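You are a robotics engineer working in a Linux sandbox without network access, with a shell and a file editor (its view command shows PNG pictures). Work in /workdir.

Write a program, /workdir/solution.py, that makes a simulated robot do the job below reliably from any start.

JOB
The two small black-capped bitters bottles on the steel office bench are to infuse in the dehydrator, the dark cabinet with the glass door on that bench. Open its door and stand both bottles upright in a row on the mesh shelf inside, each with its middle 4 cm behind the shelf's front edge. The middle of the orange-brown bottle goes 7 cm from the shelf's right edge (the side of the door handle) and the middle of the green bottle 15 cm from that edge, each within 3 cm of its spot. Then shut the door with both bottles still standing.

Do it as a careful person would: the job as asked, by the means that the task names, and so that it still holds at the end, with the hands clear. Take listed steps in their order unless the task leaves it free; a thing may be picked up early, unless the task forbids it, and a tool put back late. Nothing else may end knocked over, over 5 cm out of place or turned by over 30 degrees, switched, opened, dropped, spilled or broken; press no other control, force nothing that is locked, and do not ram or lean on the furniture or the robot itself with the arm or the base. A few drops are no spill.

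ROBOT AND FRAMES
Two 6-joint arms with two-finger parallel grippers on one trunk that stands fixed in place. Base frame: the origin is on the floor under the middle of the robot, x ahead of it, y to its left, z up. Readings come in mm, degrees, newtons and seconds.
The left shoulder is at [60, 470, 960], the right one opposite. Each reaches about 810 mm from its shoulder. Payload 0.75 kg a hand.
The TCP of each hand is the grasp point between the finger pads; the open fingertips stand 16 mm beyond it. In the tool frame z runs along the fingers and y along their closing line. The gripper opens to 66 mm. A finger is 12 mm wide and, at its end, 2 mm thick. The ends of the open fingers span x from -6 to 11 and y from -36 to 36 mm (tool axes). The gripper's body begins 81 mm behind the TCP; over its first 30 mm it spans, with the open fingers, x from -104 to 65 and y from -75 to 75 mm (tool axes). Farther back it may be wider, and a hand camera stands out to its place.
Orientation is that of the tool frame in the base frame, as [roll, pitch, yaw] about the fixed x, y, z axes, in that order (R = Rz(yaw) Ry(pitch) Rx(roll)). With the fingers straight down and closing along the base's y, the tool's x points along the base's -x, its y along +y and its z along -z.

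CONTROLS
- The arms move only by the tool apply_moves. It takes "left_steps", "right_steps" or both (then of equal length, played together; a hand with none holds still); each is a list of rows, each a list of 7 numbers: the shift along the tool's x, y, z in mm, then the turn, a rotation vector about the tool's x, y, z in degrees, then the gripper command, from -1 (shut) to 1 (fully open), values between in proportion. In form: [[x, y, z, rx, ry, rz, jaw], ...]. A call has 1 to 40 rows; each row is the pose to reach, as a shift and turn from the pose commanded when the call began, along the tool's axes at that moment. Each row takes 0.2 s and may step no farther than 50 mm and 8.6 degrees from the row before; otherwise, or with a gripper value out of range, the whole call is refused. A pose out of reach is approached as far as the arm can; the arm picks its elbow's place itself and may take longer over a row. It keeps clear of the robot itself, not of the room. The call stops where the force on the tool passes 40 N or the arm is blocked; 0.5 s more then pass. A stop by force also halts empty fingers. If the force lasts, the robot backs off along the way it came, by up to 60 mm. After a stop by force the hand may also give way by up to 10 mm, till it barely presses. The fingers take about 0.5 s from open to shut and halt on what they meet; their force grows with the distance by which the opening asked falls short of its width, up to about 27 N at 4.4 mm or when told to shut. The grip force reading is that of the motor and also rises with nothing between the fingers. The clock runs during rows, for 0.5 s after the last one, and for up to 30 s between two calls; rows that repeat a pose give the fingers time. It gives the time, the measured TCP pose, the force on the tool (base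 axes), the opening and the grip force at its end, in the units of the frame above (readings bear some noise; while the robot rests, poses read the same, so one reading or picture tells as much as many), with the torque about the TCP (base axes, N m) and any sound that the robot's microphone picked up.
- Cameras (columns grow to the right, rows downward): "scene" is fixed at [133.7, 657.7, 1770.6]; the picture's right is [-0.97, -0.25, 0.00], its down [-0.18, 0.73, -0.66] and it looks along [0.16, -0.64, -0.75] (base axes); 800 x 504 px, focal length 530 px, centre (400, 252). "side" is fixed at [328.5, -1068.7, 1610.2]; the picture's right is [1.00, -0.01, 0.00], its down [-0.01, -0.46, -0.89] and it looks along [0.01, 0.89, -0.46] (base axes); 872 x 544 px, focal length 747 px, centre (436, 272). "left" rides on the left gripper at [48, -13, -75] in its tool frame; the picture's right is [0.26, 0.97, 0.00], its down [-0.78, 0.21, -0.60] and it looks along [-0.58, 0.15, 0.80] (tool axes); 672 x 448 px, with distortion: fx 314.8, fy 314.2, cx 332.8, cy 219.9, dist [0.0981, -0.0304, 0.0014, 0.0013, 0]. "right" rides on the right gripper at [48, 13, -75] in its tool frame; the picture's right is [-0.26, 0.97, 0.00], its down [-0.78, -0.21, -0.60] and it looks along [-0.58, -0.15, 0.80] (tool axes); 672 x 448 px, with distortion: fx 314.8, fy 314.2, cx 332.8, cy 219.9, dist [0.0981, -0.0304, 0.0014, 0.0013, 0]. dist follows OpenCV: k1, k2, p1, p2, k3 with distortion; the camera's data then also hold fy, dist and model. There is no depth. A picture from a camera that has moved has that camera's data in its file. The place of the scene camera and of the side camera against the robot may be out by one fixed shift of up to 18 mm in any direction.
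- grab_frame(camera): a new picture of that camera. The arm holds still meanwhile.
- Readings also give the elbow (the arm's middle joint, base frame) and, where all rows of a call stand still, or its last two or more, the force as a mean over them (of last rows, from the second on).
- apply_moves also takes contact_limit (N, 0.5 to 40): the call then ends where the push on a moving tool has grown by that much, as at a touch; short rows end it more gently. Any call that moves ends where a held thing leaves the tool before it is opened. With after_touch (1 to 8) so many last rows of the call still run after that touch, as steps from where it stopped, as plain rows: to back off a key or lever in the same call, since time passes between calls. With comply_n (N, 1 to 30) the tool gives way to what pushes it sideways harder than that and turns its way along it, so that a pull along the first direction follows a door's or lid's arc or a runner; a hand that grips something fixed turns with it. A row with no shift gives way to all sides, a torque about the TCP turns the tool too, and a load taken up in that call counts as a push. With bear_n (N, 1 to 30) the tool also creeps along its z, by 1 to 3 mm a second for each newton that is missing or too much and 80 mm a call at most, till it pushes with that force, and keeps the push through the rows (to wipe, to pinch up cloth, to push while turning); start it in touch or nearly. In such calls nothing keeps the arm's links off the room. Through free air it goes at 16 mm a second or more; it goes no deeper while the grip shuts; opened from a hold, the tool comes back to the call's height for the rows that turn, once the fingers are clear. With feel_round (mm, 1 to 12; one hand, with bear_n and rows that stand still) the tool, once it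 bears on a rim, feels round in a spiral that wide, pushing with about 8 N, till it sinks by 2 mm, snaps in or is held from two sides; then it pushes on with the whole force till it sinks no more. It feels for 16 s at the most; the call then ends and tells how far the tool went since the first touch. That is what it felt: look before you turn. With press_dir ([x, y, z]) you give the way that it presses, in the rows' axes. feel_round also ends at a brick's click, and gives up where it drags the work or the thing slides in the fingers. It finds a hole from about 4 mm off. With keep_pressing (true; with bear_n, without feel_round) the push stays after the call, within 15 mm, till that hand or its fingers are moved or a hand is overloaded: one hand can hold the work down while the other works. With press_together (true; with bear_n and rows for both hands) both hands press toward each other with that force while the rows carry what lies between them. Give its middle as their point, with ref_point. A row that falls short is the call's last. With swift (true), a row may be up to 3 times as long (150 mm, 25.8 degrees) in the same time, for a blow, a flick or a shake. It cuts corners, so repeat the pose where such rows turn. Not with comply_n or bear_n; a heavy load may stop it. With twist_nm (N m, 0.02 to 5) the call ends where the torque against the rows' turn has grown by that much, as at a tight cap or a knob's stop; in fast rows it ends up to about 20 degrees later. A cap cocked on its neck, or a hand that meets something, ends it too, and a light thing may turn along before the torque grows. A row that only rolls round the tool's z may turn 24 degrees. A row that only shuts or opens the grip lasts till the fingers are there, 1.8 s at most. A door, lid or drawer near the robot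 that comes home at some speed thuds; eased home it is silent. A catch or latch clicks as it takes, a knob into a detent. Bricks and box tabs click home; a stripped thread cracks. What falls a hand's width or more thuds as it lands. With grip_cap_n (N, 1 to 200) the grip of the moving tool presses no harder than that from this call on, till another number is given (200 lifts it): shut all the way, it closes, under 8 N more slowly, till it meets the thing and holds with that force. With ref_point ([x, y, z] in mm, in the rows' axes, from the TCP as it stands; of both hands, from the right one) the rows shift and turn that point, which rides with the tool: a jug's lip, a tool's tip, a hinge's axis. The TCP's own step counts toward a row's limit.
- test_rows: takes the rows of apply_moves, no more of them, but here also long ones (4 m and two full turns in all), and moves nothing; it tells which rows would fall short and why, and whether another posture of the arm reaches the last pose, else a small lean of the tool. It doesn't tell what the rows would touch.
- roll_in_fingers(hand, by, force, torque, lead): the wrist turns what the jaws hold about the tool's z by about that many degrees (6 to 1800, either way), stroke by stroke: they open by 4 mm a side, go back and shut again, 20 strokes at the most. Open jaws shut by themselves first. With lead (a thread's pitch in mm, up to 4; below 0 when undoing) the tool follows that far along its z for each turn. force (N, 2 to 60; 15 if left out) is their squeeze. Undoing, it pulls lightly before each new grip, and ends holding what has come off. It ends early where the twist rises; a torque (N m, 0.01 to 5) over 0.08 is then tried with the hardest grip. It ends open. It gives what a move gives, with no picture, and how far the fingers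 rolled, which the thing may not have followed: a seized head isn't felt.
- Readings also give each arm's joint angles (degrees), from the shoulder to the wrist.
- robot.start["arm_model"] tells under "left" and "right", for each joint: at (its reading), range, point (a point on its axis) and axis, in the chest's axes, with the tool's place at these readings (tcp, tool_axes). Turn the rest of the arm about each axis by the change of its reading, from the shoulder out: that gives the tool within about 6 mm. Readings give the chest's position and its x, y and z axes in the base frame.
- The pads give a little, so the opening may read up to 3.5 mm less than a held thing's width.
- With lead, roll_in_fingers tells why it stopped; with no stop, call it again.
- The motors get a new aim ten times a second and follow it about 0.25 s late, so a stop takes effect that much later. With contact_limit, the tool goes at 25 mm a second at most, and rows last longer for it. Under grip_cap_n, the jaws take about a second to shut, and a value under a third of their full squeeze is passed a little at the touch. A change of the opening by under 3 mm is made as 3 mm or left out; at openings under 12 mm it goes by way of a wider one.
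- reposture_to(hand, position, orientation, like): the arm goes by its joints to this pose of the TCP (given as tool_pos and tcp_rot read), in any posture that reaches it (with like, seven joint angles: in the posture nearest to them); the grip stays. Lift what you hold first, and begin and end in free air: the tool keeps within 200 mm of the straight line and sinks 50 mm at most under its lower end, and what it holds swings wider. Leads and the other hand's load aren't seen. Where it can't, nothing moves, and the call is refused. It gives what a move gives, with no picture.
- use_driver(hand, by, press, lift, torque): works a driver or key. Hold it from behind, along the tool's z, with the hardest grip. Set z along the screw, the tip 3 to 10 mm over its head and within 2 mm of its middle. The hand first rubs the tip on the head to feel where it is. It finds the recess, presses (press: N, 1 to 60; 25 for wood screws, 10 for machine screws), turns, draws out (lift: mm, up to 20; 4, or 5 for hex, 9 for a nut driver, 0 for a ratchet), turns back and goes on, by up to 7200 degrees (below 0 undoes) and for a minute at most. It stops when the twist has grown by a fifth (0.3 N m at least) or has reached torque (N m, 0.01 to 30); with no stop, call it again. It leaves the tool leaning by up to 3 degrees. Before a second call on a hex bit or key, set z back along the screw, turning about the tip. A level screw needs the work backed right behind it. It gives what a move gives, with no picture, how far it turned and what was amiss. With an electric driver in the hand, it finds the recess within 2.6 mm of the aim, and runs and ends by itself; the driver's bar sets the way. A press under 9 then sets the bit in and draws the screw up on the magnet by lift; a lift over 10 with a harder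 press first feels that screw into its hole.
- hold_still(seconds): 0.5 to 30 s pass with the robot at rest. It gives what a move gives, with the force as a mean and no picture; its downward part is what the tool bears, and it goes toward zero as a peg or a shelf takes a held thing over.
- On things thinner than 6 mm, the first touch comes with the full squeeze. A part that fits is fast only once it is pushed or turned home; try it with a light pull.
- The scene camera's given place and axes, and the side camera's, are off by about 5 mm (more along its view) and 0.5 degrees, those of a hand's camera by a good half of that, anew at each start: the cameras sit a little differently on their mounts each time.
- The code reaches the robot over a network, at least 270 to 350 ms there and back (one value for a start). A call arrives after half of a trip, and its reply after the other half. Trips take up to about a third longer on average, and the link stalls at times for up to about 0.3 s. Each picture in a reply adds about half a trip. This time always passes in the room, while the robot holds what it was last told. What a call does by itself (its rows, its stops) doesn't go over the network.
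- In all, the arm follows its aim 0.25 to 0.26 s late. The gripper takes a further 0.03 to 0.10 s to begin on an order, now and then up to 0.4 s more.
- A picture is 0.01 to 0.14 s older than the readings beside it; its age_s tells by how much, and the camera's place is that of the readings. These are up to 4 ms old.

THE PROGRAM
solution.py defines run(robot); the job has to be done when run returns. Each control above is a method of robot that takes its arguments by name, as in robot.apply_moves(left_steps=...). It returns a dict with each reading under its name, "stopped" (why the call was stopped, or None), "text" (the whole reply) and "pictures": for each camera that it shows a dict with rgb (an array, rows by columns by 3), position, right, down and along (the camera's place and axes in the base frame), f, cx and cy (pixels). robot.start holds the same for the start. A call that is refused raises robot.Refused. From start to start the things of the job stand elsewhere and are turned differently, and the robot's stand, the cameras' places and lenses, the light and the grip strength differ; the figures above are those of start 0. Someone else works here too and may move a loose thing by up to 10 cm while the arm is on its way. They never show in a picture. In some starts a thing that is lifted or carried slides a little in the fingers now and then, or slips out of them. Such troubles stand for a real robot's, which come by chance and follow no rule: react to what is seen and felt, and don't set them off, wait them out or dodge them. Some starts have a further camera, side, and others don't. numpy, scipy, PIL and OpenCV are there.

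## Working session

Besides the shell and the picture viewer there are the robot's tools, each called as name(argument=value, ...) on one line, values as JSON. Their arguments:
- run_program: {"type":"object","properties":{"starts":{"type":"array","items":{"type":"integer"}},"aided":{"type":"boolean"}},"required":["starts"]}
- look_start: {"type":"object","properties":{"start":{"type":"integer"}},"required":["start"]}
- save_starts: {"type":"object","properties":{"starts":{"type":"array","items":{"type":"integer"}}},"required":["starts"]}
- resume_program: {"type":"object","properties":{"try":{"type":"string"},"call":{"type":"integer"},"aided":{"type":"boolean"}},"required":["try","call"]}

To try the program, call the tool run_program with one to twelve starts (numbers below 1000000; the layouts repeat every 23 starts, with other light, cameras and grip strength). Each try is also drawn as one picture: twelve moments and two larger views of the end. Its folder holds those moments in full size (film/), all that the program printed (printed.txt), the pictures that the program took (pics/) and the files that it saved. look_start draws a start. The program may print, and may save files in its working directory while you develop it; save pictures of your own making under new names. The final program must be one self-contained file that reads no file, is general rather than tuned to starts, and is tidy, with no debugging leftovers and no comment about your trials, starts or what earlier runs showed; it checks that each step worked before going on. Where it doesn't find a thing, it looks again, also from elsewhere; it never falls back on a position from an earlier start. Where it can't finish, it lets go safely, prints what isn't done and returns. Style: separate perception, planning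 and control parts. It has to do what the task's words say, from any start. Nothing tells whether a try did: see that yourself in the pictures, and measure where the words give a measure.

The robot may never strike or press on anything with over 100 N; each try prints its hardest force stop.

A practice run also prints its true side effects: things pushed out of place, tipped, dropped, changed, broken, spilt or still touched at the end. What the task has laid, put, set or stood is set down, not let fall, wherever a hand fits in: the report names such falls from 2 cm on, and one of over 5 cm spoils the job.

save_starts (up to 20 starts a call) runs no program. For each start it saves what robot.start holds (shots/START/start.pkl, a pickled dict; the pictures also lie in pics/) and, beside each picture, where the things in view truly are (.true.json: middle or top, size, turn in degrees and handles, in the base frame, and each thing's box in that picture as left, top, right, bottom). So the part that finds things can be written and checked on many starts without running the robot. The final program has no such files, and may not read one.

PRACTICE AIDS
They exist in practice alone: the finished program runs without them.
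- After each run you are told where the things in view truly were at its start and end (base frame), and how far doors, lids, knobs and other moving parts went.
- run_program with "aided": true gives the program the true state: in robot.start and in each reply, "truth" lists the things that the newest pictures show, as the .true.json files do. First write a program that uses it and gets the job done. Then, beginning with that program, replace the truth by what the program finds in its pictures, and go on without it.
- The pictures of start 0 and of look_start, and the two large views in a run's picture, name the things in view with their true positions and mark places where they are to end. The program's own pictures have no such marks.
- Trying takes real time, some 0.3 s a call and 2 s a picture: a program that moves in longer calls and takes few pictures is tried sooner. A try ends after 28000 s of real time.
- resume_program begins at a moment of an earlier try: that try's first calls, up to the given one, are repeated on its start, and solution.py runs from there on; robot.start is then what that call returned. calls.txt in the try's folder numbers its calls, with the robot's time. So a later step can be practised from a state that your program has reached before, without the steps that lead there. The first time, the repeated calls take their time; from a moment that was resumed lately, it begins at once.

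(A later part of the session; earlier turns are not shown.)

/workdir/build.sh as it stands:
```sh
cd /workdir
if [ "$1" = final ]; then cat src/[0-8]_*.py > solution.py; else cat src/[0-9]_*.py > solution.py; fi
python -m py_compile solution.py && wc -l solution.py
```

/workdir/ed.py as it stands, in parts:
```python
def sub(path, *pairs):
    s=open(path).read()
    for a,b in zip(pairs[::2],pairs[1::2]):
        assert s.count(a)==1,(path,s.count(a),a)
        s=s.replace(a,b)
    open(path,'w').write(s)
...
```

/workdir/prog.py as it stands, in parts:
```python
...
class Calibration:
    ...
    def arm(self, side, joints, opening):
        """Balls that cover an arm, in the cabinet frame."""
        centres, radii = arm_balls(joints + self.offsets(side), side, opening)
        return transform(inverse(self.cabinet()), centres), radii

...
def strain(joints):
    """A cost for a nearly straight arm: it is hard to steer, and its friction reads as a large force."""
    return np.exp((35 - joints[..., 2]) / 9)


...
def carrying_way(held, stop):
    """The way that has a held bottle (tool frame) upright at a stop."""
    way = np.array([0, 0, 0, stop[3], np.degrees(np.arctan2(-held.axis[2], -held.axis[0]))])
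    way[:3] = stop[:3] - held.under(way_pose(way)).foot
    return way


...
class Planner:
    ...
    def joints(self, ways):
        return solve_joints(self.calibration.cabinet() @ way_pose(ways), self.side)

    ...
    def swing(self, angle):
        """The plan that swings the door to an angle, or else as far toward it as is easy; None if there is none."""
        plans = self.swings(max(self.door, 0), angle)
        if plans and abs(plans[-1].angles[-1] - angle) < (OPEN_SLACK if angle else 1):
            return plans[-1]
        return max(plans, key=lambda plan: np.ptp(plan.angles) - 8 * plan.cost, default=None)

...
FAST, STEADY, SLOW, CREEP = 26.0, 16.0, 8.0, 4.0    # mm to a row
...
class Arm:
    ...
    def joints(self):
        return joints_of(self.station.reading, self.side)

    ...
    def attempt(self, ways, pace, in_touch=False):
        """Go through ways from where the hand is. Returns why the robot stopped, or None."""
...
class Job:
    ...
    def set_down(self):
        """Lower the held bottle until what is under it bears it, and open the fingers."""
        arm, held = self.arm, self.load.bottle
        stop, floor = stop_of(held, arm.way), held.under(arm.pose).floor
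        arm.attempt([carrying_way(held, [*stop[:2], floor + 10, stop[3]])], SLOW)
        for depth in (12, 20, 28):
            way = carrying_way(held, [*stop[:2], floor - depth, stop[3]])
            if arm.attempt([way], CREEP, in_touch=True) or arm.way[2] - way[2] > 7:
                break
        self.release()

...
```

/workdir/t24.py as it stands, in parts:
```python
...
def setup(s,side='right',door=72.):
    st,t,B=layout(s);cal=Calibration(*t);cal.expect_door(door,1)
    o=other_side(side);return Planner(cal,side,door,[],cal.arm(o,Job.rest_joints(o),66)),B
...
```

```bash
cd /workdir && sed -n 360,700p src/1_perception.py; cat src/9_debug.py
```

```text
    jacobian = jacobian * (np.abs(jacobian).max((1, 2)) < 2000)[:, None, None]
    spread = np.median(length(jacobian.reshape(len(uv), -1)))
    starts = np.zeros((1, count))
    if spread > 1.5:
        starts = starting_points(view, lay(starts[0]), uv, jacobian, spread, tries)

    results = []
    for unknowns in starts:
        for reach in (5, 3.5, 2.5, 2, 2) if spread > 4 else (4, 2.5, 2):
            target, normal, found = match_edges(view, lay(unknowns), reach)
            miss, slope = slopes(lambda u: ((pixels(u) - target) * normal).sum(1), unknowns)
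            found &= np.abs(slope).max(1) < 2000
            miss, slope, step = miss[found], slope[found], np.zeros(count)
            for _ in range(4):
                weight = 1 / (1 + ((miss + slope @ step) / (reach / 3.5)) ** 2) / noise ** 2
                information = np.eye(count) + slope.T @ (slope * weight[:, None])
                step = -np.linalg.solve(information, unknowns + slope.T @ (weight * miss))
            unknowns = unknowns + step
        agreeing = np.exp(-(miss + slope @ step) ** 2).sum()
        results.append((agreeing - 0.5 * unknowns @ unknowns, unknowns, information, agreeing))
    _, unknowns, information, agreeing = max(results, key=lambda result: result[0])
    lay(unknowns)
    return unknowns, information, agreeing


# ======================================================================================
# Perception: the cabinet, and the errors of joints and cameras
# ======================================================================================

class Calibration:
    """A Kalman filter for the cabinet's place, the door's angle, and the errors of joints and cameras."""

    PLACE, DOOR = np.arange(4), 4
    JOINTS = {"right": np.arange(5, 11), "left": np.arange(11, 17)}
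    CAMERA = {name: np.arange(17 + 7 * k, 24 + 7 * k) for k, name in enumerate(SIDES + ("scene", "side"))}
    JOINT_DRIFT = np.array([0.05, 0.08, 0.08, 0.2, 0.2, 0.15])

    def __init__(self, x, y, yaw, doubt=18.0):
        self.state = np.zeros(45)
        self.state[self.PLACE] = x, y, BENCH_HEIGHT, yaw
        joints = [0.6, 0.8, 0.8, 2.8, 2.5, 1.5]
        on_hand, fixed = [2.2] * 3 + [0.35] * 3 + [0.012], [10] * 3 + [0.45] * 3 + [0.012]
        self.covariance = np.diag(np.square([doubt, doubt, 1, 2.5, 0.2] + 2 * joints + 2 * on_hand + 2 * fixed))

    @property
    def door(self):
        return float(self.state[self.DOOR])

    def cabinet(self, state=None):
        """The cabinet frame in the base frame."""
        place = (self.state if state is None else state)[self.PLACE]
        return pose(rot(2, place[3]), place[:3])

    def offsets(self, side):
        """What has to be added to an arm's joint readings."""
        return self.state[self.JOINTS[side]]

    def hand(self, side, joints):
        """The true pose of a hand in the cabinet frame."""
        return inverse(self.cabinet()) @ forward(joints + self.offsets(side), side)

    def arm(self, side, joints, opening):
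        """Balls that cover an arm, in the cabinet frame."""
        centres, radii = arm_balls(joints + self.offsets(side), side, opening)
        return transform(inverse(self.cabinet()), centres), radii

    def expect_door(self, angle, doubt):
        self.state[self.DOOR] = angle
        self.covariance[self.DOOR], self.covariance[:, self.DOOR] = 0, 0
        self.covariance[self.DOOR, self.DOOR] = doubt ** 2

    def loosen(self, side, factor=1.0):
        """Allow for the change of the joints' errors with posture and load."""
        joints = self.JOINTS[side]
        self.covariance[joints, joints] += (factor * self.JOINT_DRIFT) ** 2

    def place(self, view, state=None):
        state = self.state if state is None else state
        T, errors = view.given, state[self.CAMERA[view.camera]]
        if view.camera in SIDES:
            q = view.joints[view.camera]
            read, true = forward(np.array([q, q + state[self.JOINTS[view.camera]]]), view.camera)
            T = true @ inverse(read) @ T
        view.pose, view.zoom = inverse(self.cabinet(state)) @ T @ nudge(errors[:6]), 1 + errors[6]

    def prepare(self, view):
        """Place a view and mark what the arms hide in it."""
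        self.place(view)
        centres, radii = [], []
        for side in SIDES:
            balls = self.arm(side, view.joints[side], view.openings[side])
            centres.append(balls[0])
            radii.append(balls[1] + (3 if side == view.camera else 8))
        view.cover_with(np.vstack(centres), np.concatenate(radii))

    def expected_outline(self, view, bottles):
        """The cabinet's edges that a view should show."""
        parts = [HOUSING, door_outline(view.eye, self.door)] + [INTERIOR] * (self.door > 30)
        outline = Outline.joined(parts)
        shown = (outline.facing(view.eye).max(1) > 0.12) | outline.on_door
        shown &= view.in_sight(outline.point) & ~hidden(view.eye, outline.point, self.door, bottles)
        return outline[shown]

    def door_agreement(self, view, bottles):
        """How well the part of the door that moves the most matches a view."""
        outline = self.expected_outline(view, bottles)
        return agreement(view, outline[outline.on_door & (length(outline.point[:, :2]) > 100)])

    def find_door(self, view, bottles):
        """Fit the door's angle in a view: near the expected one, else anywhere. Tells if it worked."""
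        trial = deepcopy(self)
        trial.expect_door(self.door, 3)
        if not trial.absorb(view, bottles) or trial.door_agreement(view, bottles) < 0.4:
            def merit(angle):
                trial.state[self.DOOR] = angle
                return trial.door_agreement(view, bottles)

            trial.expect_door(max(np.arange(0, 105.1, 0.5), key=merit), 1)
            if not trial.absorb(view, bottles) or trial.door_agreement(view, bottles) < 0.5:
                return False
        self.expect_door(trial.door, 0.4)
        return True

    def level(self, view, point, height):
        """Learn from a point that a hand's view shows, and whose true height is known. Returns it corrected."""
        local = transform(inverse(view.pose), point[None])

        def placed(state):
            self.place(view, state)
            return transform(view.pose, local)[0]

        slope = slopes(placed, self.state)[1][2]
        gain = self.covariance @ slope / (slope @ self.covariance @ slope + 1.5 ** 2)
        self.state = self.state + gain * (height - point[2])
        self.covariance = self.covariance - np.outer(gain, slope @ self.covariance)
        return placed(self.state)

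    def absorb(self, view, bottles=(), tries=5):
        """Learn from the cabinet's edges in a view. Returns how many samples agree; 0 if it fails."""
        self.prepare(view)
        outline = self.expected_outline(view, bottles)
        if len(outline) < 30:
            return 0
        fitted = view.suited_to(outline.point)
        used = np.r_[self.PLACE, self.DOOR, self.CAMERA[view.camera], self.JOINTS.get(view.camera, [])].astype(int)
        root = np.linalg.cholesky(self.covariance[np.ix_(used, used)])
        gain = np.linalg.solve(root, self.covariance[used]).T

        def lay(unknowns):
            state = self.state + gain @ unknowns
            self.place(fitted, state)
            return outline.turned(state[self.DOOR] - self.door)

        noise = 1.5 if view.camera in SIDES else 3.0
        unknowns, information, agreeing = fit_outline(fitted, outline, lay, len(used), noise, tries)
        good = agreeing > max(22, 0.4 * len(outline)) and unknowns @ unknowns < 45
        if good:
            self.state = self.state + gain @ unknowns
            self.covariance = self.covariance - gain @ (np.eye(len(used)) - np.linalg.inv(information)) @ gain.T
        self.prepare(view)
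        return agreeing if good else 0


# ======================================================================================
# Perception: bottles
# ======================================================================================

# Probes on a bottle's outline as seen from the side: (height, distance from the axis).
ON_LIQUID = np.vstack([grid([68, 78, 88], [-23, 0, 23]), grid([99], [-14, 14])])
OFF_LIQUID = np.vstack([grid([55, 85], [-43, 43]), grid([150], [-22, 22])])
ON_CAP = grid([125, 138], [-10, 0, 10])


def likeness(view, colour, feet, axes):
    """From 0 to 1: how much the colours in a view look like this bottle in each of many poses."""
    across = unit(np.cross(axes, view.eye - feet - 90 * axes))

    def mean(layer, probes, unseen):
        points = feet[:, None] + probes[:, :1] * axes[:, None] + probes[:, 1:] * across[:, None]
        seen = view.in_sight(points)
        return ((layer[view.index(view.project(points))] * seen).sum(1) + unseen) / (seen.sum(1) + 1)

    tint = view.tint[colour]
    liquid = mean(tint, ON_LIQUID, 0.2) - mean(tint, OFF_LIQUID, 0.2)
    return np.maximum(liquid, 0) * mean(view.black, ON_CAP, 0.4)


def track_bottle(view, colour, bottle, doubt, door, others=(), sway=0.0):
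    """Fit a bottle's outline from a guess. doubt is in mm along x, y and z, sway in degrees.

    Returns the bottle and the share of its visible outline that agrees with the picture.
    """
    outline = bottle_outline(view, bottle, colour)
    outline = outline[view.in_sight(outline.point) & ~hidden(view.eye, outline.point, door, others)]
    if len(outline) < 14:
        return bottle, 0.0
    pivot = pose(np.eye(3), bottle.at(130))
    scale = np.r_[doubt, np.full(3, sway)]

    def motion(unknowns):
        return pivot @ nudge(unknowns * scale) @ inverse(pivot)

    def lay(unknowns):
        return replace(outline, point=transform(motion(unknowns), outline.point))

    unknowns, _, agreeing = fit_outline(view.suited_to(outline.point), outline, lay, 6, 1.0, 3)
    return bottle.under(motion(unknowns)), agreeing / (len(outline) + 4)


def track_standing(view, colour, bottle, door, others):
    """A standing bottle as a view shows it near where it is expected, or None."""
    for doubt in (5, 2):
        bottle, share = track_bottle(view, colour, bottle, [doubt, doubt, 1.2], door, others)
    return bottle if share > 0.5 else None


def track_held(view, colour, bottle):
    """A bottle in the fingers as the hand's camera shows it, or None. It counts as tilted only if it clearly is."""
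    best, least = None, 0.45
    for sway in (0, 9):
        seen = bottle
        for part in (1, 0.4, 0.2):
            seen, share = track_bottle(view, colour, seen, part * np.array([4, 4, 7]), None, sway=part * sway)
        if share > least:
            best, least = seen, share + 0.1
    return best


def on_bench(points, slack):
    """Whether points lie over the free part of the bench, in front of the cabinet or to its right."""
    x, y = points[..., 0], points[..., 1]
    within = (x > BENCH_FRONT - slack) & (x < 400) & (y > BENCH_RIGHT - slack) & (y < 50)
    return within & ((x < slack - 20) | (y < slack - 355))


def resting_poses(lying):
    """Feet and axes of the ways in which a bottle may stand, or lie, on the bench or on the shelf."""
    step = 10 if lying else 6
    bench = grid(np.arange(-250, 400, step), np.arange(-550, 100, step), [0])
    bench = bench[on_bench(bench, slack=10)]
    shelf = grid(np.arange(40, 290, step), np.arange(-290, -40, step), [SHELF_HEIGHT])
    places = np.vstack([bench, shelf])
    if not lying:
        return places, np.tile(Z, (len(places), 1))
    axes = rot(2, np.arange(0, 360, 15)) @ X
    feet = places[:, None] + BODY_RADIUS * Z - 60 * axes
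    return feet.reshape(-1, 3), np.tile(axes, (len(places), 1))


def find_bottle(view, colour, poses, door=None, others=()):
    """Search a placed view for a bottle near one of these poses. Returns the bottle, or None."""
    feet, axes = poses
    middles = feet + 80 * axes
    near = cv2.dilate(view.tint[colour], np.ones((15, 15)))
    keep = view.inside(view.project(middles)) & (near[view.index(view.project(middles))] > 0.5)
    keep[keep] = ~hidden(view.eye, middles[keep] + 30 * axes[keep], door, ())
    feet, axes = feet[keep], axes[keep]
    scores, best, best_merit = likeness(view, colour, feet, axes), None, 0.17
    for _ in range(4):
        if not len(scores) or scores.max() < 0.22:
            break
        k = scores.argmax()
        bottle = Bottle(feet[k], axes[k])
        for doubt in (5, 2):
            bottle, share = track_bottle(view, colour, bottle, [doubt, doubt, 0.5], door, others,
                                         sway=0 if bottle.upright else doubt)
        alike = likeness(view, colour, bottle.foot[None], bottle.axis[None])[0]
        if share > 0.4 and share * alike > best_merit:
            best, best_merit = bottle, share * alike
        scores[length(feet + 130 * axes - feet[k] - 130 * axes[k]) < 12] = 0
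    return best


# ======================================================================================
# Perception: first search for the cabinet
# ======================================================================================

def edge_maps(view):
    """For twelve directions, at half size: how near a straight edge across that direction is."""
    down, right = np.gradient(view.layers[SHADE])
    maps = []
    for angle in np.arange(12) * np.pi / 12:
        across = np.abs(right * np.cos(angle) + down * np.sin(angle))
        along = np.abs(down * np.cos(angle) - right * np.sin(angle))
        edges = cv2.GaussianBlur(ramp(across - 2.5 * along, 0.03, 0.25).astype(np.float32), (0, 0), 1.5)
        near = cv2.GaussianBlur(cv2.dilate(edges, np.ones((7, 7)))[::2, ::2], (0, 0), 1.2)
        maps.append(near - cv2.blur(near, (31, 31)))
    return np.array(maps)


def bottles_in_base(views):
    """The feet, in the base frame, of the standing bottles that the fixed cameras show."""
    calibration, feet = Calibration(0, 0, 0), {}
    places = grid(np.arange(150, 900, 6), np.arange(-800, 700, 6), [0])
    for view in views:
        calibration.prepare(view)
        for colour in COLOURS:
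            bottle = find_bottle(view, colour, (places, np.tile(Z, (len(places), 1))))
            if bottle:
                feet.setdefault(colour, bottle.foot + BENCH_HEIGHT * Z)
    return np.array(list(feet.values())).reshape(-1, 3)


def cabinet_guesses(views, count):
    """The likeliest places (x, y, yaw) of the cabinet: by its edges, and with the bottles on its bench."""
    outline = HOUSING[HOUSING.layer == SHADE][::3]
    maps, feet = [edge_maps(view) for view in views], bottles_in_base(views)
    spots = grid(np.arange(320, 800, 12), np.arange(-450, 650, 12), [BENCH_HEIGHT])
    places, scores = [], []
    for yaw in np.arange(-66, 67, 3):
        cabinets = pose(rot(2, yaw), spots)
        score = np.zeros(len(spots))
        for view, edges in zip(views, maps):
            T = inverse(view.given) @ cabinets
            uv = view.pixels(transform(T, outline.point))
            tangent = view.pixels(transform(T, outline.point + outline.tangent)) - uv
            direction = np.round(np.arctan2(tangent[..., 0], -tangent[..., 1]) / np.pi * 12).astype(int) % 12
            shown = view.inside(uv) & (outline.facing(inverse(T)[:, :3, 3]).max(-1) > 0.1)
            score += (edges[(direction, *view.index(uv, 2))] * shown).sum(1)
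        places.append(np.c_[spots[:, :2], np.full(len(spots), yaw)])
        scores.append(score * 1.3 ** on_bench(transform(inverse(cabinets), feet), slack=10).sum(1))
    places, scores, best = np.vstack(places), np.concatenate(scores), []
    for _ in range(count):
        best.append(places[scores.argmax()])
        scores[length((places - best[-1]) / [35, 35, 10]) < 1] = -np.inf
    return best


def find_cabinet(views):
    """Distinct places (x, y, yaw) of the cabinet that explain the fixed cameras' views, the best first."""
    found, places = [], []
    for guess in cabinet_guesses(views, 6):
        calibration = Calibration(*guess, doubt=30.0)
        support = sum(calibration.absorb(view, tries=3) for view in views)
        found.append((support, calibration.state[[0, 1, 3]]))
    for _, place in sorted(found, key=lambda pair: -pair[0]):
        if all(length((place - other) / [35, 35, 8]) > 1 for other in places):
            places.append(place)
    return places


# ---------------- development logging ----------------
import pickle as _pk, time as _tm, traceback as _tb
np.set_printoptions(precision=1, suppress=True, linewidth=200)
_LOG, _J = [], {}
_trace = open('trace.txt', 'w')
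def _p(*a): print(*a, file=_trace, flush=True)
class _Proxy:
    def __init__(s, r): s._r = r; s.start = r.start; s.Refused = r.Refused; s.n = 0; s.pic = 0
    def __getattr__(s, name):
        f = getattr(s._r, name)
        def call(**kw):
            r = f(**kw); s.n += 1
            e = {k: v for k, v in r.items() if k != 'pictures'}
            if r.get('pictures'):
                e['pictures'] = {c: {**p, 'rgb': cv2.imencode('.png', p['rgb'])[1]} for c, p in r['pictures'].items()}
            _LOG.append((s.n, name, kw, e))
            if r.get('truth') and _J['job'].calibration: _truth(s.n, r['truth'])
            return r
        return call
def _cabframe(t):
    p = np.array(t['pivot'], float); v = np.array(t['centre']) - p
    return pose(rot(2, 5 * round((np.degrees(np.arctan2(v[1], v[0]) - np.arctan2(-169, 4)) + t['now']) / 5)), p)
def _truth(n, truth):
    for t in truth:
        if 'bottle' in t['name'] and 'bitters' in t['name']:
            c = np.array(t['centre'], float); k = t['name'][:6]
            if length(c - _J.get(k, 0 * c)) > 1.5: _p(f'  #{n} TRUE', k, transform(inverse(_J['C']), c[None])[0] - 72.2 * Z, 'tilt', t.get('tilt')); _J[k] = c
def _wrap(cls, name, after=None, before=None):
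    f = getattr(cls, name)
    def g(self, *a, **k):
        if before: before(self, *a, **k)
        t = _tm.process_time(); r = f(self, *a, **k)
        if after: after(self, r, _tm.process_time() - t, *a, **k)
        return r
    setattr(cls, name, g)
def _sent(arm, r, t, targets):
    R = arm.station.reading; s = arm.side
    _p(f"  #{_J['r'].n} t={R['clock']:.0f} {s[0]} n={len(targets)} way", arm.way, 'lag', (targets[-1] - arm.joints).round(2).tolist(), 'F', R[s + '_force'], 'w', arm.opening, r or '', R.get('heard') or '')
def _absorbed(c, r, t, view, bottles=(), tries=5):
    if 'job' not in _J or _J['job'].calibration is None: return
    d = ''
    if view.camera in SIDES: d = (c.hand(view.camera, view.joints[view.camera])[:3, 3] - _J['h0']), c.offsets(view.camera)
    _p(f"  #{_J['r'].n} see {view.camera} {r:.0f}/{len(c.expected_outline(view, bottles))} door {c.door:.1f}", *d)
    _LOG.append((_J['r'].n, 'absorb', view.camera, deepcopy((_J['c0'], c, _J['job'].bottles, _J['job'].load and (_J['job'].load.colour, _J['job'].load.bottle)))))
def _pre(c, view, *a, **k):
    _J['c0'] = deepcopy(c)
    if view.camera in SIDES: _J['h0'] = c.hand(view.camera, view.joints[view.camera])[:3, 3]
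_wrap(Arm, '_send', _sent)
_wrap(Arm, 'set_opening', lambda a, r, t, o: _p(f"  #{_J['r'].n} jaw {o:.0f} -> {a.opening} way", a.way, a.station.reading['stopped'] or '', a.station.reading.get('heard') or ''))
_wrap(Arm, 'attempt', lambda a, r, t, w, *x, **k: _p('      miss', a.way - w[-1]))
_wrap(Calibration, 'absorb', _absorbed, _pre)
_wrap(Job, 'spot', lambda j, r, t, v, c, *a: _p('    spot', v.camera, c, *a, r and (j.bottles[c].foot, j.bottles[c].axis)))
_wrap(Job, 'find_dehydrator', lambda j, r, t: _p('choose', j.arm.side, j.open_angle, '%.0fs' % t))
for _n in [n for n in ('open_door', 'shut_door', 'swing_door', 'pick_up', 'carry', 'set_down', 'move_aside', 'shelve', 'let_go', 'park', 'measure_door', 'locate', 'stand_up', 'bring', 'put_back', 'release', 'move') if hasattr(Job, n)]:
    _wrap(Job, _n, None, lambda j, *a, _n=_n, **k: _p(_n.upper(), *[x for x in a if not isinstance(x, Plan)]))
_track, _ts, _th = track_bottle, track_standing, track_held
def track_bottle(*a, **k):
    r = _track(*a, **k); _J.setdefault('shares', []).append(round(r[1], 2)); return r
def track_standing(view, colour, bottle, *a):
    _J['shares'] = []; r = _ts(view, colour, bottle, *a)
    _p('    standing', colour, r and (r.foot, 'by', r.foot - bottle.foot), np.array(_J['shares']).tolist()); return r
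def track_held(view, colour, bottle):
    _J['shares'] = []; r = _th(view, colour, bottle); h = r and r.under(inverse(_J['job'].arm.pose))
    _p('    held', colour, r and (r.foot, (r.axis * 57.3)[:2], 'by', r.at(130) - bottle.at(130), 'tool', h.at(130)), np.array(_J['shares'])[2::3].tolist()); return r
_init = Job.__init__
def _jinit(self, robot): _init(self, robot); _J['job'] = self
Job.__init__ = _jinit
_sinit = Setback.__init__
Setback.__init__ = lambda s, *a: (_p('!! SETBACK', *a), _sinit(s, *a))[1]
_run = run
def run(robot):
    _J['r'] = _Proxy(robot)
    for t in robot.start.get('truth', ()):
        if t['name'] == 'dehydrator door': _p('DOOR', t); _J['C'] = _cabframe(t)
    try: _run(_J['r'])
    except Exception: _tb.print_exc(); _p(_tb.format_exc()); print(_tb.format_exc())
    finally:
        j = _J['job']; print('END', {c: b.foot for c, b in j.bottles.items()}, 'calls', _J['r'].n, 'clock', j.station.reading['clock'])
        def plain(x):
            if isinstance(x, Calibration): return ('cal', x.state, x.covariance)
            if isinstance(x, Bottle): return ('bottle', x.foot, x.axis)
            if isinstance(x, dict): return {k: plain(v) for k, v in x.items()}
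            if isinstance(x, (tuple, list)): return type(x)(plain(v) for v in x)
            return x
        _pk.dump((plain(_LOG), j.station.gains), open('log.pkl', 'wb'))
```

```bash
cd /workdir && cat fake.py pf.sh t24.py rep.py ed.py dev.py t23.py
```

```text
"""Kinematic stand-in for the robot, with perception replaced by the truth: finds plain bugs and planning dead ends."""
from dev import *
NAME={'orange':'orange bitters bottle','green':'celery bitters bottle'}
class Fake:
    class Refused(Exception): pass
    def __init__(s,st,cab,B):
        s.start=st;s.r=dict(st);s.cmd={k:tool_of(st,k) for k in SIDES};s.cab=cab;s.B=B;s.held=None;s.door=0;s.t=0;s.n=0;s.low=99;s.cal=Calibration(*cab)
    def grab_frame(s,camera): return {'pictures':s.start['pictures']}
    def apply_moves(s,**kw):
        side='right' if 'right_steps' in kw else 'left';rows=np.array(kw[side+'_steps']);assert len(rows)<=40
        P=[s.cmd[side]]+[s.cmd[side]@nudge(r[:6]) for r in rows]
        for a,b in zip(P,P[1:]):
            d=shift_and_turn(inverse(a)@b);assert length(d[:3])<=50 and length(d[3:])<=8.6,d
        s.cmd[side]=T=P[-1]
        if s.held and s.held!='door':
            b=s.held[1].under(inverse(s.cal.cabinet())@T);fl=64*(b.foot[0]>25 and b.foot[1]>-326);T=T.copy();T[2,3]+=max(0,fl-b.foot[2])
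        q=solve_joints(T,side);s.t+=.2*len(rows)+.8;s.n+=1
        r=dict(s.r);r['stopped']=None;r['text']='';r['clock']=s.t
        r[side+'_tool_pos']=T[:3,3];r[side+'_tcp_rot']=Rotation.from_matrix(T[:3,:3]).as_euler('xyz',degrees=True)
        r[side+'_joint angles']=np.insert(q if side=='right' else q*[-1,1,1,-1,1,-1],2,0)
        H=inverse(s.cal.cabinet())@T;w=(rows[-1,6]+1)*33
        if s.held=='door':
            bar=moved(way_of(H),along=-7);s.door=float(np.clip((np.degrees(np.arctan2(HANDLE[1],HANDLE[0])-np.arctan2(bar[1],bar[0]))+90)%360-90,0,105))
        elif s.held: s.B[s.held[0]]=s.held[1].under(H)
        if w>1:
            if s.held and s.held!='door':
                b=s.B[s.held[0]]
                s.B[s.held[0]]=Bottle(np.r_[b.foot[:2],64*(b.foot[2]>30)])
            s.held=None
        elif not s.held:
            if length(H[:3,3]-rot(2,-s.door)@HANDLE-156*Z)<18: s.held='door'
            for c,b in s.B.items():
                if length(H[:3,3]-b.at(131))<14: s.held=(c,b.under(inverse(H)))
        r[side+'_grip_width']=w if w>1 else 0 if not s.held else 9 if s.held=='door' else 30
        if 'contact_limit' in kw: r['stopped']='touch'
        s.r=r;return r
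def play(st,cab,B,verbose=False):
    prog.joint_lag=lambda q,s,l:(0*q,0*q)
    F=Fake(st,cab,B)
    class V:
        def __init__(s,camera,*a): s.camera=camera;s.support=100
    prog.View=V;prog.find_cabinet=lambda v:[cab]
    Calibration.absorb=lambda *a,**k:100
    prog.white_balance=lambda r:1;Calibration.level=lambda c,v,p,h:p
    def fd(c,v,b): c.expect_door(F.door,.4);return True
    Calibration.find_door=fd
    prog.find_bottle=lambda v,c,*a,**k:deepcopy(F.B[c])
    prog.track_standing=lambda v,c,*a,**k:deepcopy(F.B[c])
    prog.track_held=lambda v,c,*a,**k:deepcopy(F.B[c])
    steps=[]
    class J(Job): pass
    for n in ('pick_up','move_aside','swing_door','park','stand_up'):
        if hasattr(Job,n):
            def w(self,*a,_n=n,**k):
                i=len(steps);steps.append(_n[:5]+':'+(str(a[0])[:3]))
                try: return getattr(Job,_n)(self,*a,**k)
                finally: steps[i]+=':'+(self.arm.side[0] if self.arm else '')+('>%.0f'%F.door)*(_n=='swing_door')
            setattr(J,n,w)
    prog.Job=J;t0=time.time()
    try: prog.run(F)
    finally: prog.Job=Job
    print('   ',' '.join(s for s in steps if s[:4]!='park'),'| cpu %.0f clock %.0f calls %d door %.1f'%(time.time()-t0,F.t,F.n,F.door),[b.foot.round().tolist() for b in F.B.values()],flush=True)
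def layout(s):
    st=lib0.start(s);t,C=truecab(s);T=lib0.truth(s)
    return st,t,{c:Bottle(lib0.xf(lib0.inv(C),[*T[NAME[c]]['centre'][:2],900])) for c in COLOURS}
if __name__=='__main__':
    for s in map(int,sys.argv[1:]):
        print('==',s,end=' ');play(*layout(s))
# run fake.py on two cores: pf.sh "6 0" "13 3"
export OMP_NUM_THREADS=1 OPENBLAS_NUM_THREADS=1
cd /workdir; python -c "import dev"; python fake.py $1 > v/f1.txt 2>&1 &
sleep 3; python fake.py $2 > v/f2.txt 2>&1; wait; cat v/f1.txt v/f2.txt | sed 's/Done: both.*//' | tail -60 | cut -c1-220
from fake import *
def setup(s,side='right',door=72.):
    st,t,B=layout(s);cal=Calibration(*t);cal.expect_door(door,1)
    o=other_side(side);return Planner(cal,side,door,[],cal.arm(o,Job.rest_joints(o),66)),B
if __name__=='__main__':
  for s in (0,3):
    P,B=setup(s)
    for c in ('green','orange'):
      for pitch in (-20,-15,-10,-5):
        b=Bottle(np.zeros(3));held=b.under(inverse(way_pose(cap_way(b.foot,0,pitch))))
        out=[]
        for yaw in (0,5,10,15,20,25,30,35):
            w=np.array([carrying_way(held,np.r_[AIM[c][:2],z,yaw]) for z in (104,64)])
            out.append('%3.0f/%3.0f j%3.0f'%(*P.clearance(w,31),P.joints(w)[0,2]))
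        pl=P.shelving(c,held)
        print(s,c[0],pitch,' | '.join(out),pl and (pl.stops[0,1:].round().tolist(),round(pl.cost,2)))
"""Replay helpers for logged runs."""
from dev import *
class Run:
    def __init__(s,d):
        s.log,s.gains=pickle.load(open(f'/workdir/runs/{d}/log.pkl','rb'));s.d=d
        s.pics={};s.abs={};s.reading={};last=None
        for e in s.log:
            if e[1]=='absorb': s.abs[e[0]]=e[3]
            elif e[1]=='grab_frame': s.pics[e[0]]=(e[2]['camera'],e[3]['pictures'][e[2]['camera']]);s.reading[e[0]]=last
            else: last=e[3];s.reading[e[0]]=last
    def rgb(s,n): return cv2.imdecode(s.pics[n][1]['rgb'],1)
    def cal(s,n,after=True):
        m=max(k for k in s.abs if k<=n)
        c=Calibration(0,0,0);_,c.state,c.covariance=deepcopy(s.abs[m][1 if after or m<n else 0]);return c
    def bottles(s,n):
        m=max(k for k in s.abs if k<=n)
        return {c:Bottle(b[1],b[2]) for c,b in s.abs[m][2].items()}
    def held(s,n):
        h=s.abs[max(k for k in s.abs if k<=n)][3]
        return h and (h[0],Bottle(h[1][1],h[1][2]))
    def view(s,n):
        cam,p=s.pics[n];v=View(cam,{**p,'rgb':s.rgb(n)},s.reading[n],s.gains[cam]);s.cal(n).prepare(v);return v
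def sheet(run,ns,out,cols=3,k=.63,g=.6):
    ims=[]
    for n in ns:
        im=(255*(run.rgb(n)[...,::-1]/255.)**g).astype(np.uint8)
        if run.pics[n][0] in SIDES: im=im[::-1,::-1]
        im=cv2.resize(np.ascontiguousarray(im),(int(672*k),int(448*k)),interpolation=cv2.INTER_AREA)
        cv2.putText(im,str(n),(5,18),0,.6,(0,255,255),2);ims.append(im)
    tile(ims,out,cols)
def tile(ims,out,cols=3):
    ims=ims+[ims[0]*0]*(-len(ims)%cols)
    cv2.imwrite(out,np.vstack([np.hstack(ims[i:i+cols]) for i in range(0,len(ims),cols)]))
def sub(path, *pairs):
    s=open(path).read()
    for a,b in zip(pairs[::2],pairs[1::2]):
        assert s.count(a)==1,(path,s.count(a),a)
        s=s.replace(a,b)
    open(path,'w').write(s)
M,P,L,C,D=('/workdir/src/'+n for n in ('0_model.py','1_perception.py','2_planning.py','3_control.py','9_debug.py'))
import glob,pickle,time,sys,types
import numpy as np
np.set_printoptions(precision=1,suppress=True,linewidth=200)
_src=''.join(open(f).read() for f in sorted(glob.glob('/workdir/src/[0-8]_*.py')))
open('/workdir/prog.py','w').write(_src)
from prog import *
import prog,lib0
from mont import montage
def drawo(view,rgb,outl,k=1,g=.6):
    im=(255*(rgb[...,::-1]/255.)**g).astype(np.uint8).copy()
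    if k!=1: im=cv2.resize(im,None,fx=k,fy=k,interpolation=cv2.INTER_CUBIC)
    for o in outl:
        if not len(o): continue
        t,n,f=match_edges(view,o,2);uv=view.project(o.point);ok=f&(np.abs(((uv-t)*n).sum(1))<1)
        for u,a in zip(uv,ok): cv2.circle(im,tuple((((u+.5)*k-.5)*4).astype(int)),4,(0,255,0) if a else (0,0,255),-1,cv2.LINE_AA,2)
    return im
def sviews(st,cams): return [View(c,st['pictures'][c],st,white_balance(st['pictures'][c]['rgb'])) for c in cams]
def truecab(s):
    C=lib0.cabframe(lib0.truth(s)['dehydrator door']);return np.array([C[0,3],C[1,3],np.degrees(np.arctan2(C[1,0],C[0,0]))]),C
"""Believed against true place of the held bottle."""
from rep import *
import re
for d in sys.argv[1:]:
    print(d);true={};n=0
    for l in open(f'runs/{d}/trace.txt'):
        m=re.match(r'\s+#(\d+) TRUE (\w+) \[(.*?)\]',l)
        if m: true['green' if m[2]=='celery' else 'orange']=np.array(m[3].split(),float)
        m=re.match(r'\s+#(\d+) see right (\S+)',l)
        if m: n=m[1];sup=m[2]
        m=re.match(r'\s+(held|standing) (\w+) \(array\(\[(.*?)\]',l)
        if m:
            b=np.array(m[3].split(','),float);t=true.get(m[2])
            if t is not None and not (d.endswith('7_start3') and 62<int(n)<118): print('  ',n,sup,m[1][0],m[2][0],b.round(),'err',t-b)
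```

```bash
cd /workdir && grep -n "SWING_DOOR\|SHUT_DOOR\|stopped\|Stopped" runs/008_start13/trace.txt | cut -c1-260; awk '/SHUT_DOOR/{f=1} f' runs/008_start13/trace.txt | cut -c1-260 | head -70
```

```text
77:SWING_DOOR 100
297:SHUT_DOOR
298:SWING_DOOR 0
310:  #129 t=287 l n=45 way [-278.2 -129.9  155.4  -64.5   18.1] lag [-9.65, 65.53, -71.43, 201.1, 49.38, -221.52] F [1.5, -1.8, 0.4] w 6.5 stopped in row 40 (left hand): the force on the tool passed its limit at 45 N (the readings are from after the stop); th
321:SWING_DOOR 0
SHUT_DOOR
SWING_DOOR 0
  #122 jaw 28 -> 28.0 way [-129.  -179.8  253.6  -20.2   34.9]  
  #123 t=270 l n=28 way [-285.7  128.2  190.5  -99.9   45.7] lag [0.44, -1.18, -0.56, -0.59, 0.98, 0.41] F [2.4, 0.4, -7.1] w 28.0  
      miss [ 2.3  1.5 -2.9  0.1  0.7]
  #124 t=272 l n=3 way [-287.2  126.9  192.8 -100.2   45.5] lag [0.54, -0.68, -0.18, -0.63, 0.58, 0.07] F [7.3, 2.9, 0.0] w 28.0  
      miss [ 0.8  0.1 -0.7 -0.2  0.5]
  #125 see left 0/29 door 100.6 [0. 0. 0.] [ 0.3 -0.1 -0.5 -1.8 -1.7  1.8]
  #126 t=274 l n=5 way [-291.5  111.4  179.5 -100.4   44.9] lag [0.27, -0.56, 0.12, -0.32, -0.24, 0.1] F [7.2, 7.4, 5.2] w 28.0  
      miss [-1.  -1.4  0.1 -0.4 -0.1]
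  #127 t=276 l n=7 way [-296.8   83.4  151.  -100.    44.8] lag [0.09, -0.35, -0.1, -0.16, -0.17, 0.26] F [8.2, 5.5, 5.0] w 28.0  
      miss [-1.5 -1.6 -0.1 -0.  -0.2]
  #128 jaw 0 -> 6.5 way [-296.    83.4  150.7  -99.8   44.7]  
  #129 t=287 l n=45 way [-278.2 -129.9  155.4  -64.5   18.1] lag [-9.65, 65.53, -71.43, 201.1, 49.38, -221.52] F [1.5, -1.8, 0.4] w 6.5 stopped in row 40 (left hand): the force on the tool passed its limit at 45 N (the readings are from after the stop); the co
      miss [-225.5  172.9    1.2  -58.3    3.1]
  #130 t=288 l n=1 way [-278.8 -129.3  155.1  -64.6   18.4] lag [0.1, -0.87, -0.57, -2.44, 0.37, 2.0] F [2.0, 1.4, -9.7] w 6.5  
  #131 jaw 28 -> 27.5 way [-279.9 -129.1  159.7  -64.8   17.5]  
  #132 t=294 l n=10 way [-305.7  -74.8  187.7  -65.1   15.8] lag [-0.94, 0.07, 0.28, 2.63, -1.04, -2.82] F [5.1, -9.2, 4.0] w 27.5  
      miss [-1.5  2.6  9.9 -0.3 -1.8]
MEASURE_DOOR
  #133 t=298 l n=9 way [-284.2  -35.2  290.1  -30.4   44.9] lag [-1.23, 0.03, -1.02, 1.05, 1.17, -1.22] F [-2.3, 5.5, -11.5] w 27.5  
      miss [ 1.6 -0.2  0.1 -0.4 -0.1]
  #134 see left 60/74 door 60.9 [ 0.4 -0.3  0.4] [ 0.3 -0.  -0.5 -1.7 -1.8  1.7]
  #134 see left 59/74 door 60.9 [ 0.3 -0.2  0.5] [ 0.3 -0.  -0.5 -1.7 -1.8  1.8]
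SWING_DOOR 0
  #135 jaw 28 -> 27.5 way [-283.8  -35.7  292.   -30.3   44.8]  
  #136 t=305 l n=10 way [-311.2  -76.7  172.6  -54.9   14.9] lag [-1.52, -0.08, 0.31, 1.7, 1.32, -1.63] F [-5.8, 2.7, 5.8] w 27.5  
      miss [ 2.2  0.3  2.8  0.1 -0.1]
  #137 see left 0/24 door 60.9 [0. 0. 0.] [ 0.3 -0.  -0.5 -1.7 -1.8  1.8]
  #138 t=307 l n=5 way [-303.1  -92.8  164.5  -54.9   14.9] lag [0.93, -0.3, -1.02, -0.15, -1.0, 0.75] F [-6.2, 8.1, -5.3] w 27.5  
      miss [-0.9 -0.  -0.   0.1 -0.1]
  #139 t=310 l n=8 way [-280.7 -125.6  154.6  -55.1   14.8] lag [0.6, -0.62, -0.94, 0.19, -0.64, -0.15] F [-6.9, 7.5, -5.4] w 27.5  
      miss [-0.5 -1.2  0.4 -0.1 -0.2]
  #140 jaw 0 -> 7.2 way [-280.7 -125.9  154.2  -55.1   14.9]  
  #141 t=318 l n=26 way [ -53.1 -302.2  154.5   -6.3   15.1] lag [0.2, -0.54, -1.18, 0.12, 0.21, 0.09] F [-6.4, 15.6, 0.8] w 7.0  
      miss [-0.9  0.7  0.3 -0.   0.1]
  #142 t=320 l n=10 way [ -28.8 -305.7  154.1   -4.8   15.7] lag [0.62, -0.19, -1.6, 0.83, -0.66, -0.31] F [-22.0, 32.4, -0.9] w 6.8  click
      miss [-5.3  1.3 -0.1  0.2  0.7]
  #143 t=321 l n=1 way [ -28.7 -305.   154.2   -4.6   15.6] lag [0.0, -1.94, -0.47, 0.2, -0.18, 0.0] F [2.3, -2.4, 1.2] w 6.8  
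  #144 jaw 28 -> 27.8 way [ -28.9 -305.1  153.2   -4.7   15.8]  
  #145 t=326 l n=10 way [ -86.6 -300.2  166.6   -4.8   16.1] lag [-0.18, -2.94, -0.17, 0.22, 0.31, -0.2] F [8.8, -18.2, -1.3] w 27.8  
      miss [-0.1  0.1 -2.9 -0.1  0.3]
MEASURE_DOOR
  #146 t=329 l n=12 way [-270.9 -200.1  246.3   -0.1   45.1] lag [-0.06, -2.01, -1.35, 0.09, 0.33, 0.23] F [1.5, 0.0, -8.7] w 27.8  
      miss [-0.9 -0.1 -3.7 -0.1  0.1]
  #147 see left 91/102 door 0.1 [ 0.1  0.8 -0.1] [ 0.3  0.  -0.5 -1.6 -1.6  1.9]
  #147 see left 91/102 door 0.1 [ 0.1  0.8 -0.1] [ 0.3 -0.  -0.5 -1.6 -1.6  1.9]
```

```bash
cd /workdir && cat > t26.py <<'E'
from t24 import *
for s,side,a0,a1 in ((13,'left',100,0),(13,'left',0,100),(13,'left',70,0),(0,'right',0,70),(3,'right',0,70),(6,'right',0,70)):
    P,B=setup(s,side,a0);pl=P.swing(a1)
    print(s,side,a0,a1,pl and round(pl.cost,2))
    if pl:
        q=P.joints(pl.ways)
        for a,w,j in list(zip(pl.angles,pl.ways,q))[::2]: print('   %3.0f'%a,w[3:],j.round())
E
python t26.py
```

```text
13 left 100 0 6.34
   100 [-100.   45.] [ 24. -36. 135. -38. 106. 121.]
    90 [-90.  35.] [ 18. -45. 144. -52.  99. 108.]
    80 [-80.  35.] [-11. -54. 147. -54.  71.  80.]
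    70 [-70.  35.] [-47. -50. 146. -33.  36.  41.]
    60 [-60.   32.5] [-66. -39. 143.  15.  19. -17.]
    50 [-50.   17.5] [ -75.  -25.  144.  111.   25. -120.]
    40 [-40.  15.] [ -76.  -11.  133.  109.   37. -124.]
    30 [-30.  15.] [ -75.    0.  120.  100.   44. -119.]
    20 [-20.  15.] [ -73.   11.  106.   93.   50. -113.]
    10 [-10.  15.] [ -70.   22.   90.   86.   57. -106.]
     0 [-5. 15.] [ -65.   30.   76.   82.   58. -100.]
13 left 0 100 6.34
     0 [-5. 15.] [ -65.   30.   76.   82.   58. -100.]
    10 [-10.  15.] [ -70.   22.   90.   86.   57. -106.]
    20 [-20.  15.] [ -73.   11.  106.   93.   50. -113.]
    30 [-30.  15.] [ -75.    0.  120.  100.   44. -119.]
    40 [-40.  15.] [ -76.  -11.  133.  109.   37. -124.]
    50 [-50.   17.5] [ -75.  -25.  144.  111.   25. -120.]
    60 [-60.   32.5] [-66. -39. 143.  15.  19. -17.]
    70 [-70.  35.] [-47. -50. 146. -33.  36.  41.]
    80 [-80.  35.] [-11. -54. 147. -54.  71.  80.]
    90 [-90.  35.] [ 18. -45. 144. -52.  99. 108.]
   100 [-100.   45.] [ 24. -36. 135. -38. 106. 121.]
13 left 70 0 4.59
    70 [-70.  25.] [-43. -53. 153. -55.  30.  63.]
    60 [-57.5  22.5] [-70. -40. 149.  71.  12. -75.]
    50 [-50.  15.] [ -75.  -25.  145.  118.   28. -128.]
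    40 [-40.  15.] [ -76.  -11.  133.  109.   37. -124.]
    30 [-30.  15.] [ -75.    0.  120.  100.   44. -119.]
    20 [-20.  15.] [ -73.   11.  106.   93.   50. -113.]
    10 [-10.  15.] [ -70.   22.   90.   86.   57. -106.]
     0 [-5. 15.] [ -65.   30.   76.   82.   58. -100.]
0 right 0 70 5.22
     0 [ 0. 15.] [ 48.  10. 107. -96.  46. 114.]
    10 [-10.  15.] [ 58.  11. 106. -86.  64. 113.]
    20 [-20.  15.] [ 66.  15. 100. -78.  80. 114.]
    30 [-30.  15.] [ 73.  23.  88. -71.  96. 114.]
    40 [-33.8  15. ] [ 78.  29.  77. -68. 106. 113.]
    50 [-23.8  15. ] [ 84.  31.  75. -70. 103. 110.]
    60 [-5. 15.] [ 89.  28.  80. -74.  89. 108.]
    70 [10. 15.] [ 91.  28.  79. -78.  77. 105.]
3 right 0 70 5.45
     0 [ 0. 15.] [ 52.  17.  98. -91.  50. 110.]
    10 [-10.  15.] [ 61.  18.  95. -83.  67. 110.]
    20 [-20.  15.] [ 69.  23.  87. -76.  84. 110.]
    30 [-25.  15.] [ 75.  29.  79. -73.  95. 109.]
    40 [-18.8  15. ] [ 81.  30.  76. -73.  95. 108.]
    50 [-1.2 15. ] [ 86.  26.  82. -77.  83. 108.]
    60 [10. 15.] [ 89.  28.  79. -79.  75. 105.]
    70 [15. 15.] [ 90.  35.  67. -78.  73.  99.]
6 right 0 70 4.38
     0 [ 0. 15.] [ 60.  16.  98. -70.  97. 118.]
    10 [-8.8 15. ] [ 65.  26.  84. -65. 111. 118.]
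    20 [-3.8 15. ] [ 71.  30.  76. -66. 113. 115.]
    30 [15. 15.] [ 77.  28.  79. -70. 101. 112.]
    40 [30. 15.] [ 79.  29.  78. -74.  90. 107.]
    50 [35. 15.] [ 80.  37.  64. -75.  87. 101.]
```

```bash
cd /workdir && python - <<'E'
from ed import *
sub(L,'''    """A cost for a nearly straight arm: it is hard to steer, and its friction reads as a large force."""
    return np.exp((35 - joints[..., 2]) / 9)''','''    """A cost for a nearly straight elbow or wrist: it is hard to steer, and its friction reads as a large force."""
    return np.exp((35 - joints[..., 2]) / 9) + np.exp((26 - joints[..., 4]) / 6)''')
E
python t26.py | head -36; sh pf.sh "13 0 6" "1 3 9"
```

```text
13 left 100 0 6.8
   100 [-100.   45.] [ 24. -36. 135. -38. 106. 121.]
    90 [-90.  45.] [  8. -47. 140. -45.  93.  98.]
    80 [-80.   47.5] [-26. -51. 140. -37.  67.  62.]
    70 [-70.  55.] [-54. -40. 133. -11.  54.  19.]
    60 [-60.  55.] [-64. -30. 126.   3.  48.  -6.]
    50 [-50.  55.] [-68. -18. 118.  14.  48. -24.]
    40 [-40.  55.] [-68.  -7. 107.  21.  50. -37.]
    30 [-30.  55.] [-67.   4.  94.  25.  55. -46.]
    20 [-20.  45.] [-67.  12.  88.  40.  54. -64.]
    10 [-10.  25.] [-68.  21.  85.  70.  55. -92.]
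     0 [ 0. 15.] [-66.  33.  71.  80.  64. -99.]
13 left 0 100 6.8
     0 [ 0. 15.] [-66.  33.  71.  80.  64. -99.]
    10 [-10.  25.] [-68.  21.  85.  70.  55. -92.]
    20 [-20.  45.] [-67.  12.  88.  40.  54. -64.]
    30 [-30.  55.] [-67.   4.  94.  25.  55. -46.]
    40 [-40.  55.] [-68.  -7. 107.  21.  50. -37.]
    50 [-50.  55.] [-68. -18. 118.  14.  48. -24.]
    60 [-60.  55.] [-64. -30. 126.   3.  48.  -6.]
    70 [-70.  55.] [-54. -40. 133. -11.  54.  19.]
    80 [-80.   47.5] [-26. -51. 140. -37.  67.  62.]
    90 [-90.  45.] [  8. -47. 140. -45.  93.  98.]
   100 [-100.   45.] [ 24. -36. 135. -38. 106. 121.]
13 left 70 0 5.07
    70 [-70.  55.] [-54. -40. 133. -11.  54.  19.]
    60 [-60.  55.] [-64. -30. 126.   3.  48.  -6.]
    50 [-50.  55.] [-68. -18. 118.  14.  48. -24.]
    40 [-40.  55.] [-68.  -7. 107.  21.  50. -37.]
    30 [-30.  55.] [-67.   4.  94.  25.  55. -46.]
    20 [-20.  45.] [-67.  12.  88.  40.  54. -64.]
    10 [-10.  25.] [-68.  21.  85.  70.  55. -92.]
     0 [ 0. 15.] [-66.  33.  71.  80.  64. -99.]
0 right 0 70 5.29
     0 [-5. 15.] [ 49.  12. 104. -92.  52. 112.]
    10 [-10.  15.] [ 58.  11. 106. -86.  64. 113.]
== 13 
    move_:gre:r pick_:gre:r swing:100:l>100 pick_:ora:l pick_:gre:l swing:0:l>0 | cpu 16 clock 220 calls 81 door 0.0 [[74.0, -253.0, 64.0], [74.0, -164.0, 64.0]]
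== 0 
    swing:70:r>70 pick_:ora:r pick_:gre:r swing:0:r>0 | cpu 16 clock 148 calls 61 door 0.0 [[74.0, -253.0, 64.0], [74.0, -164.0, 64.0]]
== 6 
    move_:ora:r pick_:ora:r move_:gre:r pick_:gre:r swing:65:r>50 swing:65:l>65 pick_:ora:r pick_:gre:r swing:0:l>20 swing:0:r>0 | cpu 21 clock 279 calls 113 door 0.0 [[74.0, -253.0, 64.0], [74.0, -164.0, 64.0]]
== 1 
    move_:ora:r pick_:ora:r move_:gre:r pick_:gre:r swing:70:r>70 pick_:ora:r pick_:gre:r swing:0:r>0 | cpu 22 clock 205 calls 85 door 0.0 [[74.0, -253.0, 64.0], [74.0, -164.0, 64.0]]
== 3 
    swing:65:r>65 pick_:ora:r pick_:gre:r swing:0:r>0 | cpu 15 clock 149 calls 62 door 0.0 [[74.0, -253.0, 64.0], [74.0, -164.0, 64.0]]
== 9 
    swing:65:r>65 pick_:ora:r pick_:gre:r swing:0:r>0 | cpu 15 clock 152 calls 62 door 0.0 [[74.0, -253.0, 64.0], [74.0, -164.0, 64.0]]
```

```bash
cd /workdir && python - <<'E'
from ed import *
sub(C,'''        arm.attempt([carrying_way(held, [*stop[:2], floor + 10, stop[3]])], SLOW)
''','''        if stop[2] > floor + 14:
            arm.attempt([carrying_way(held, [*stop[:2], floor + 10, stop[3]])], SLOW)
''')
E
sh build.sh
```

```text
2032 solution.py
```

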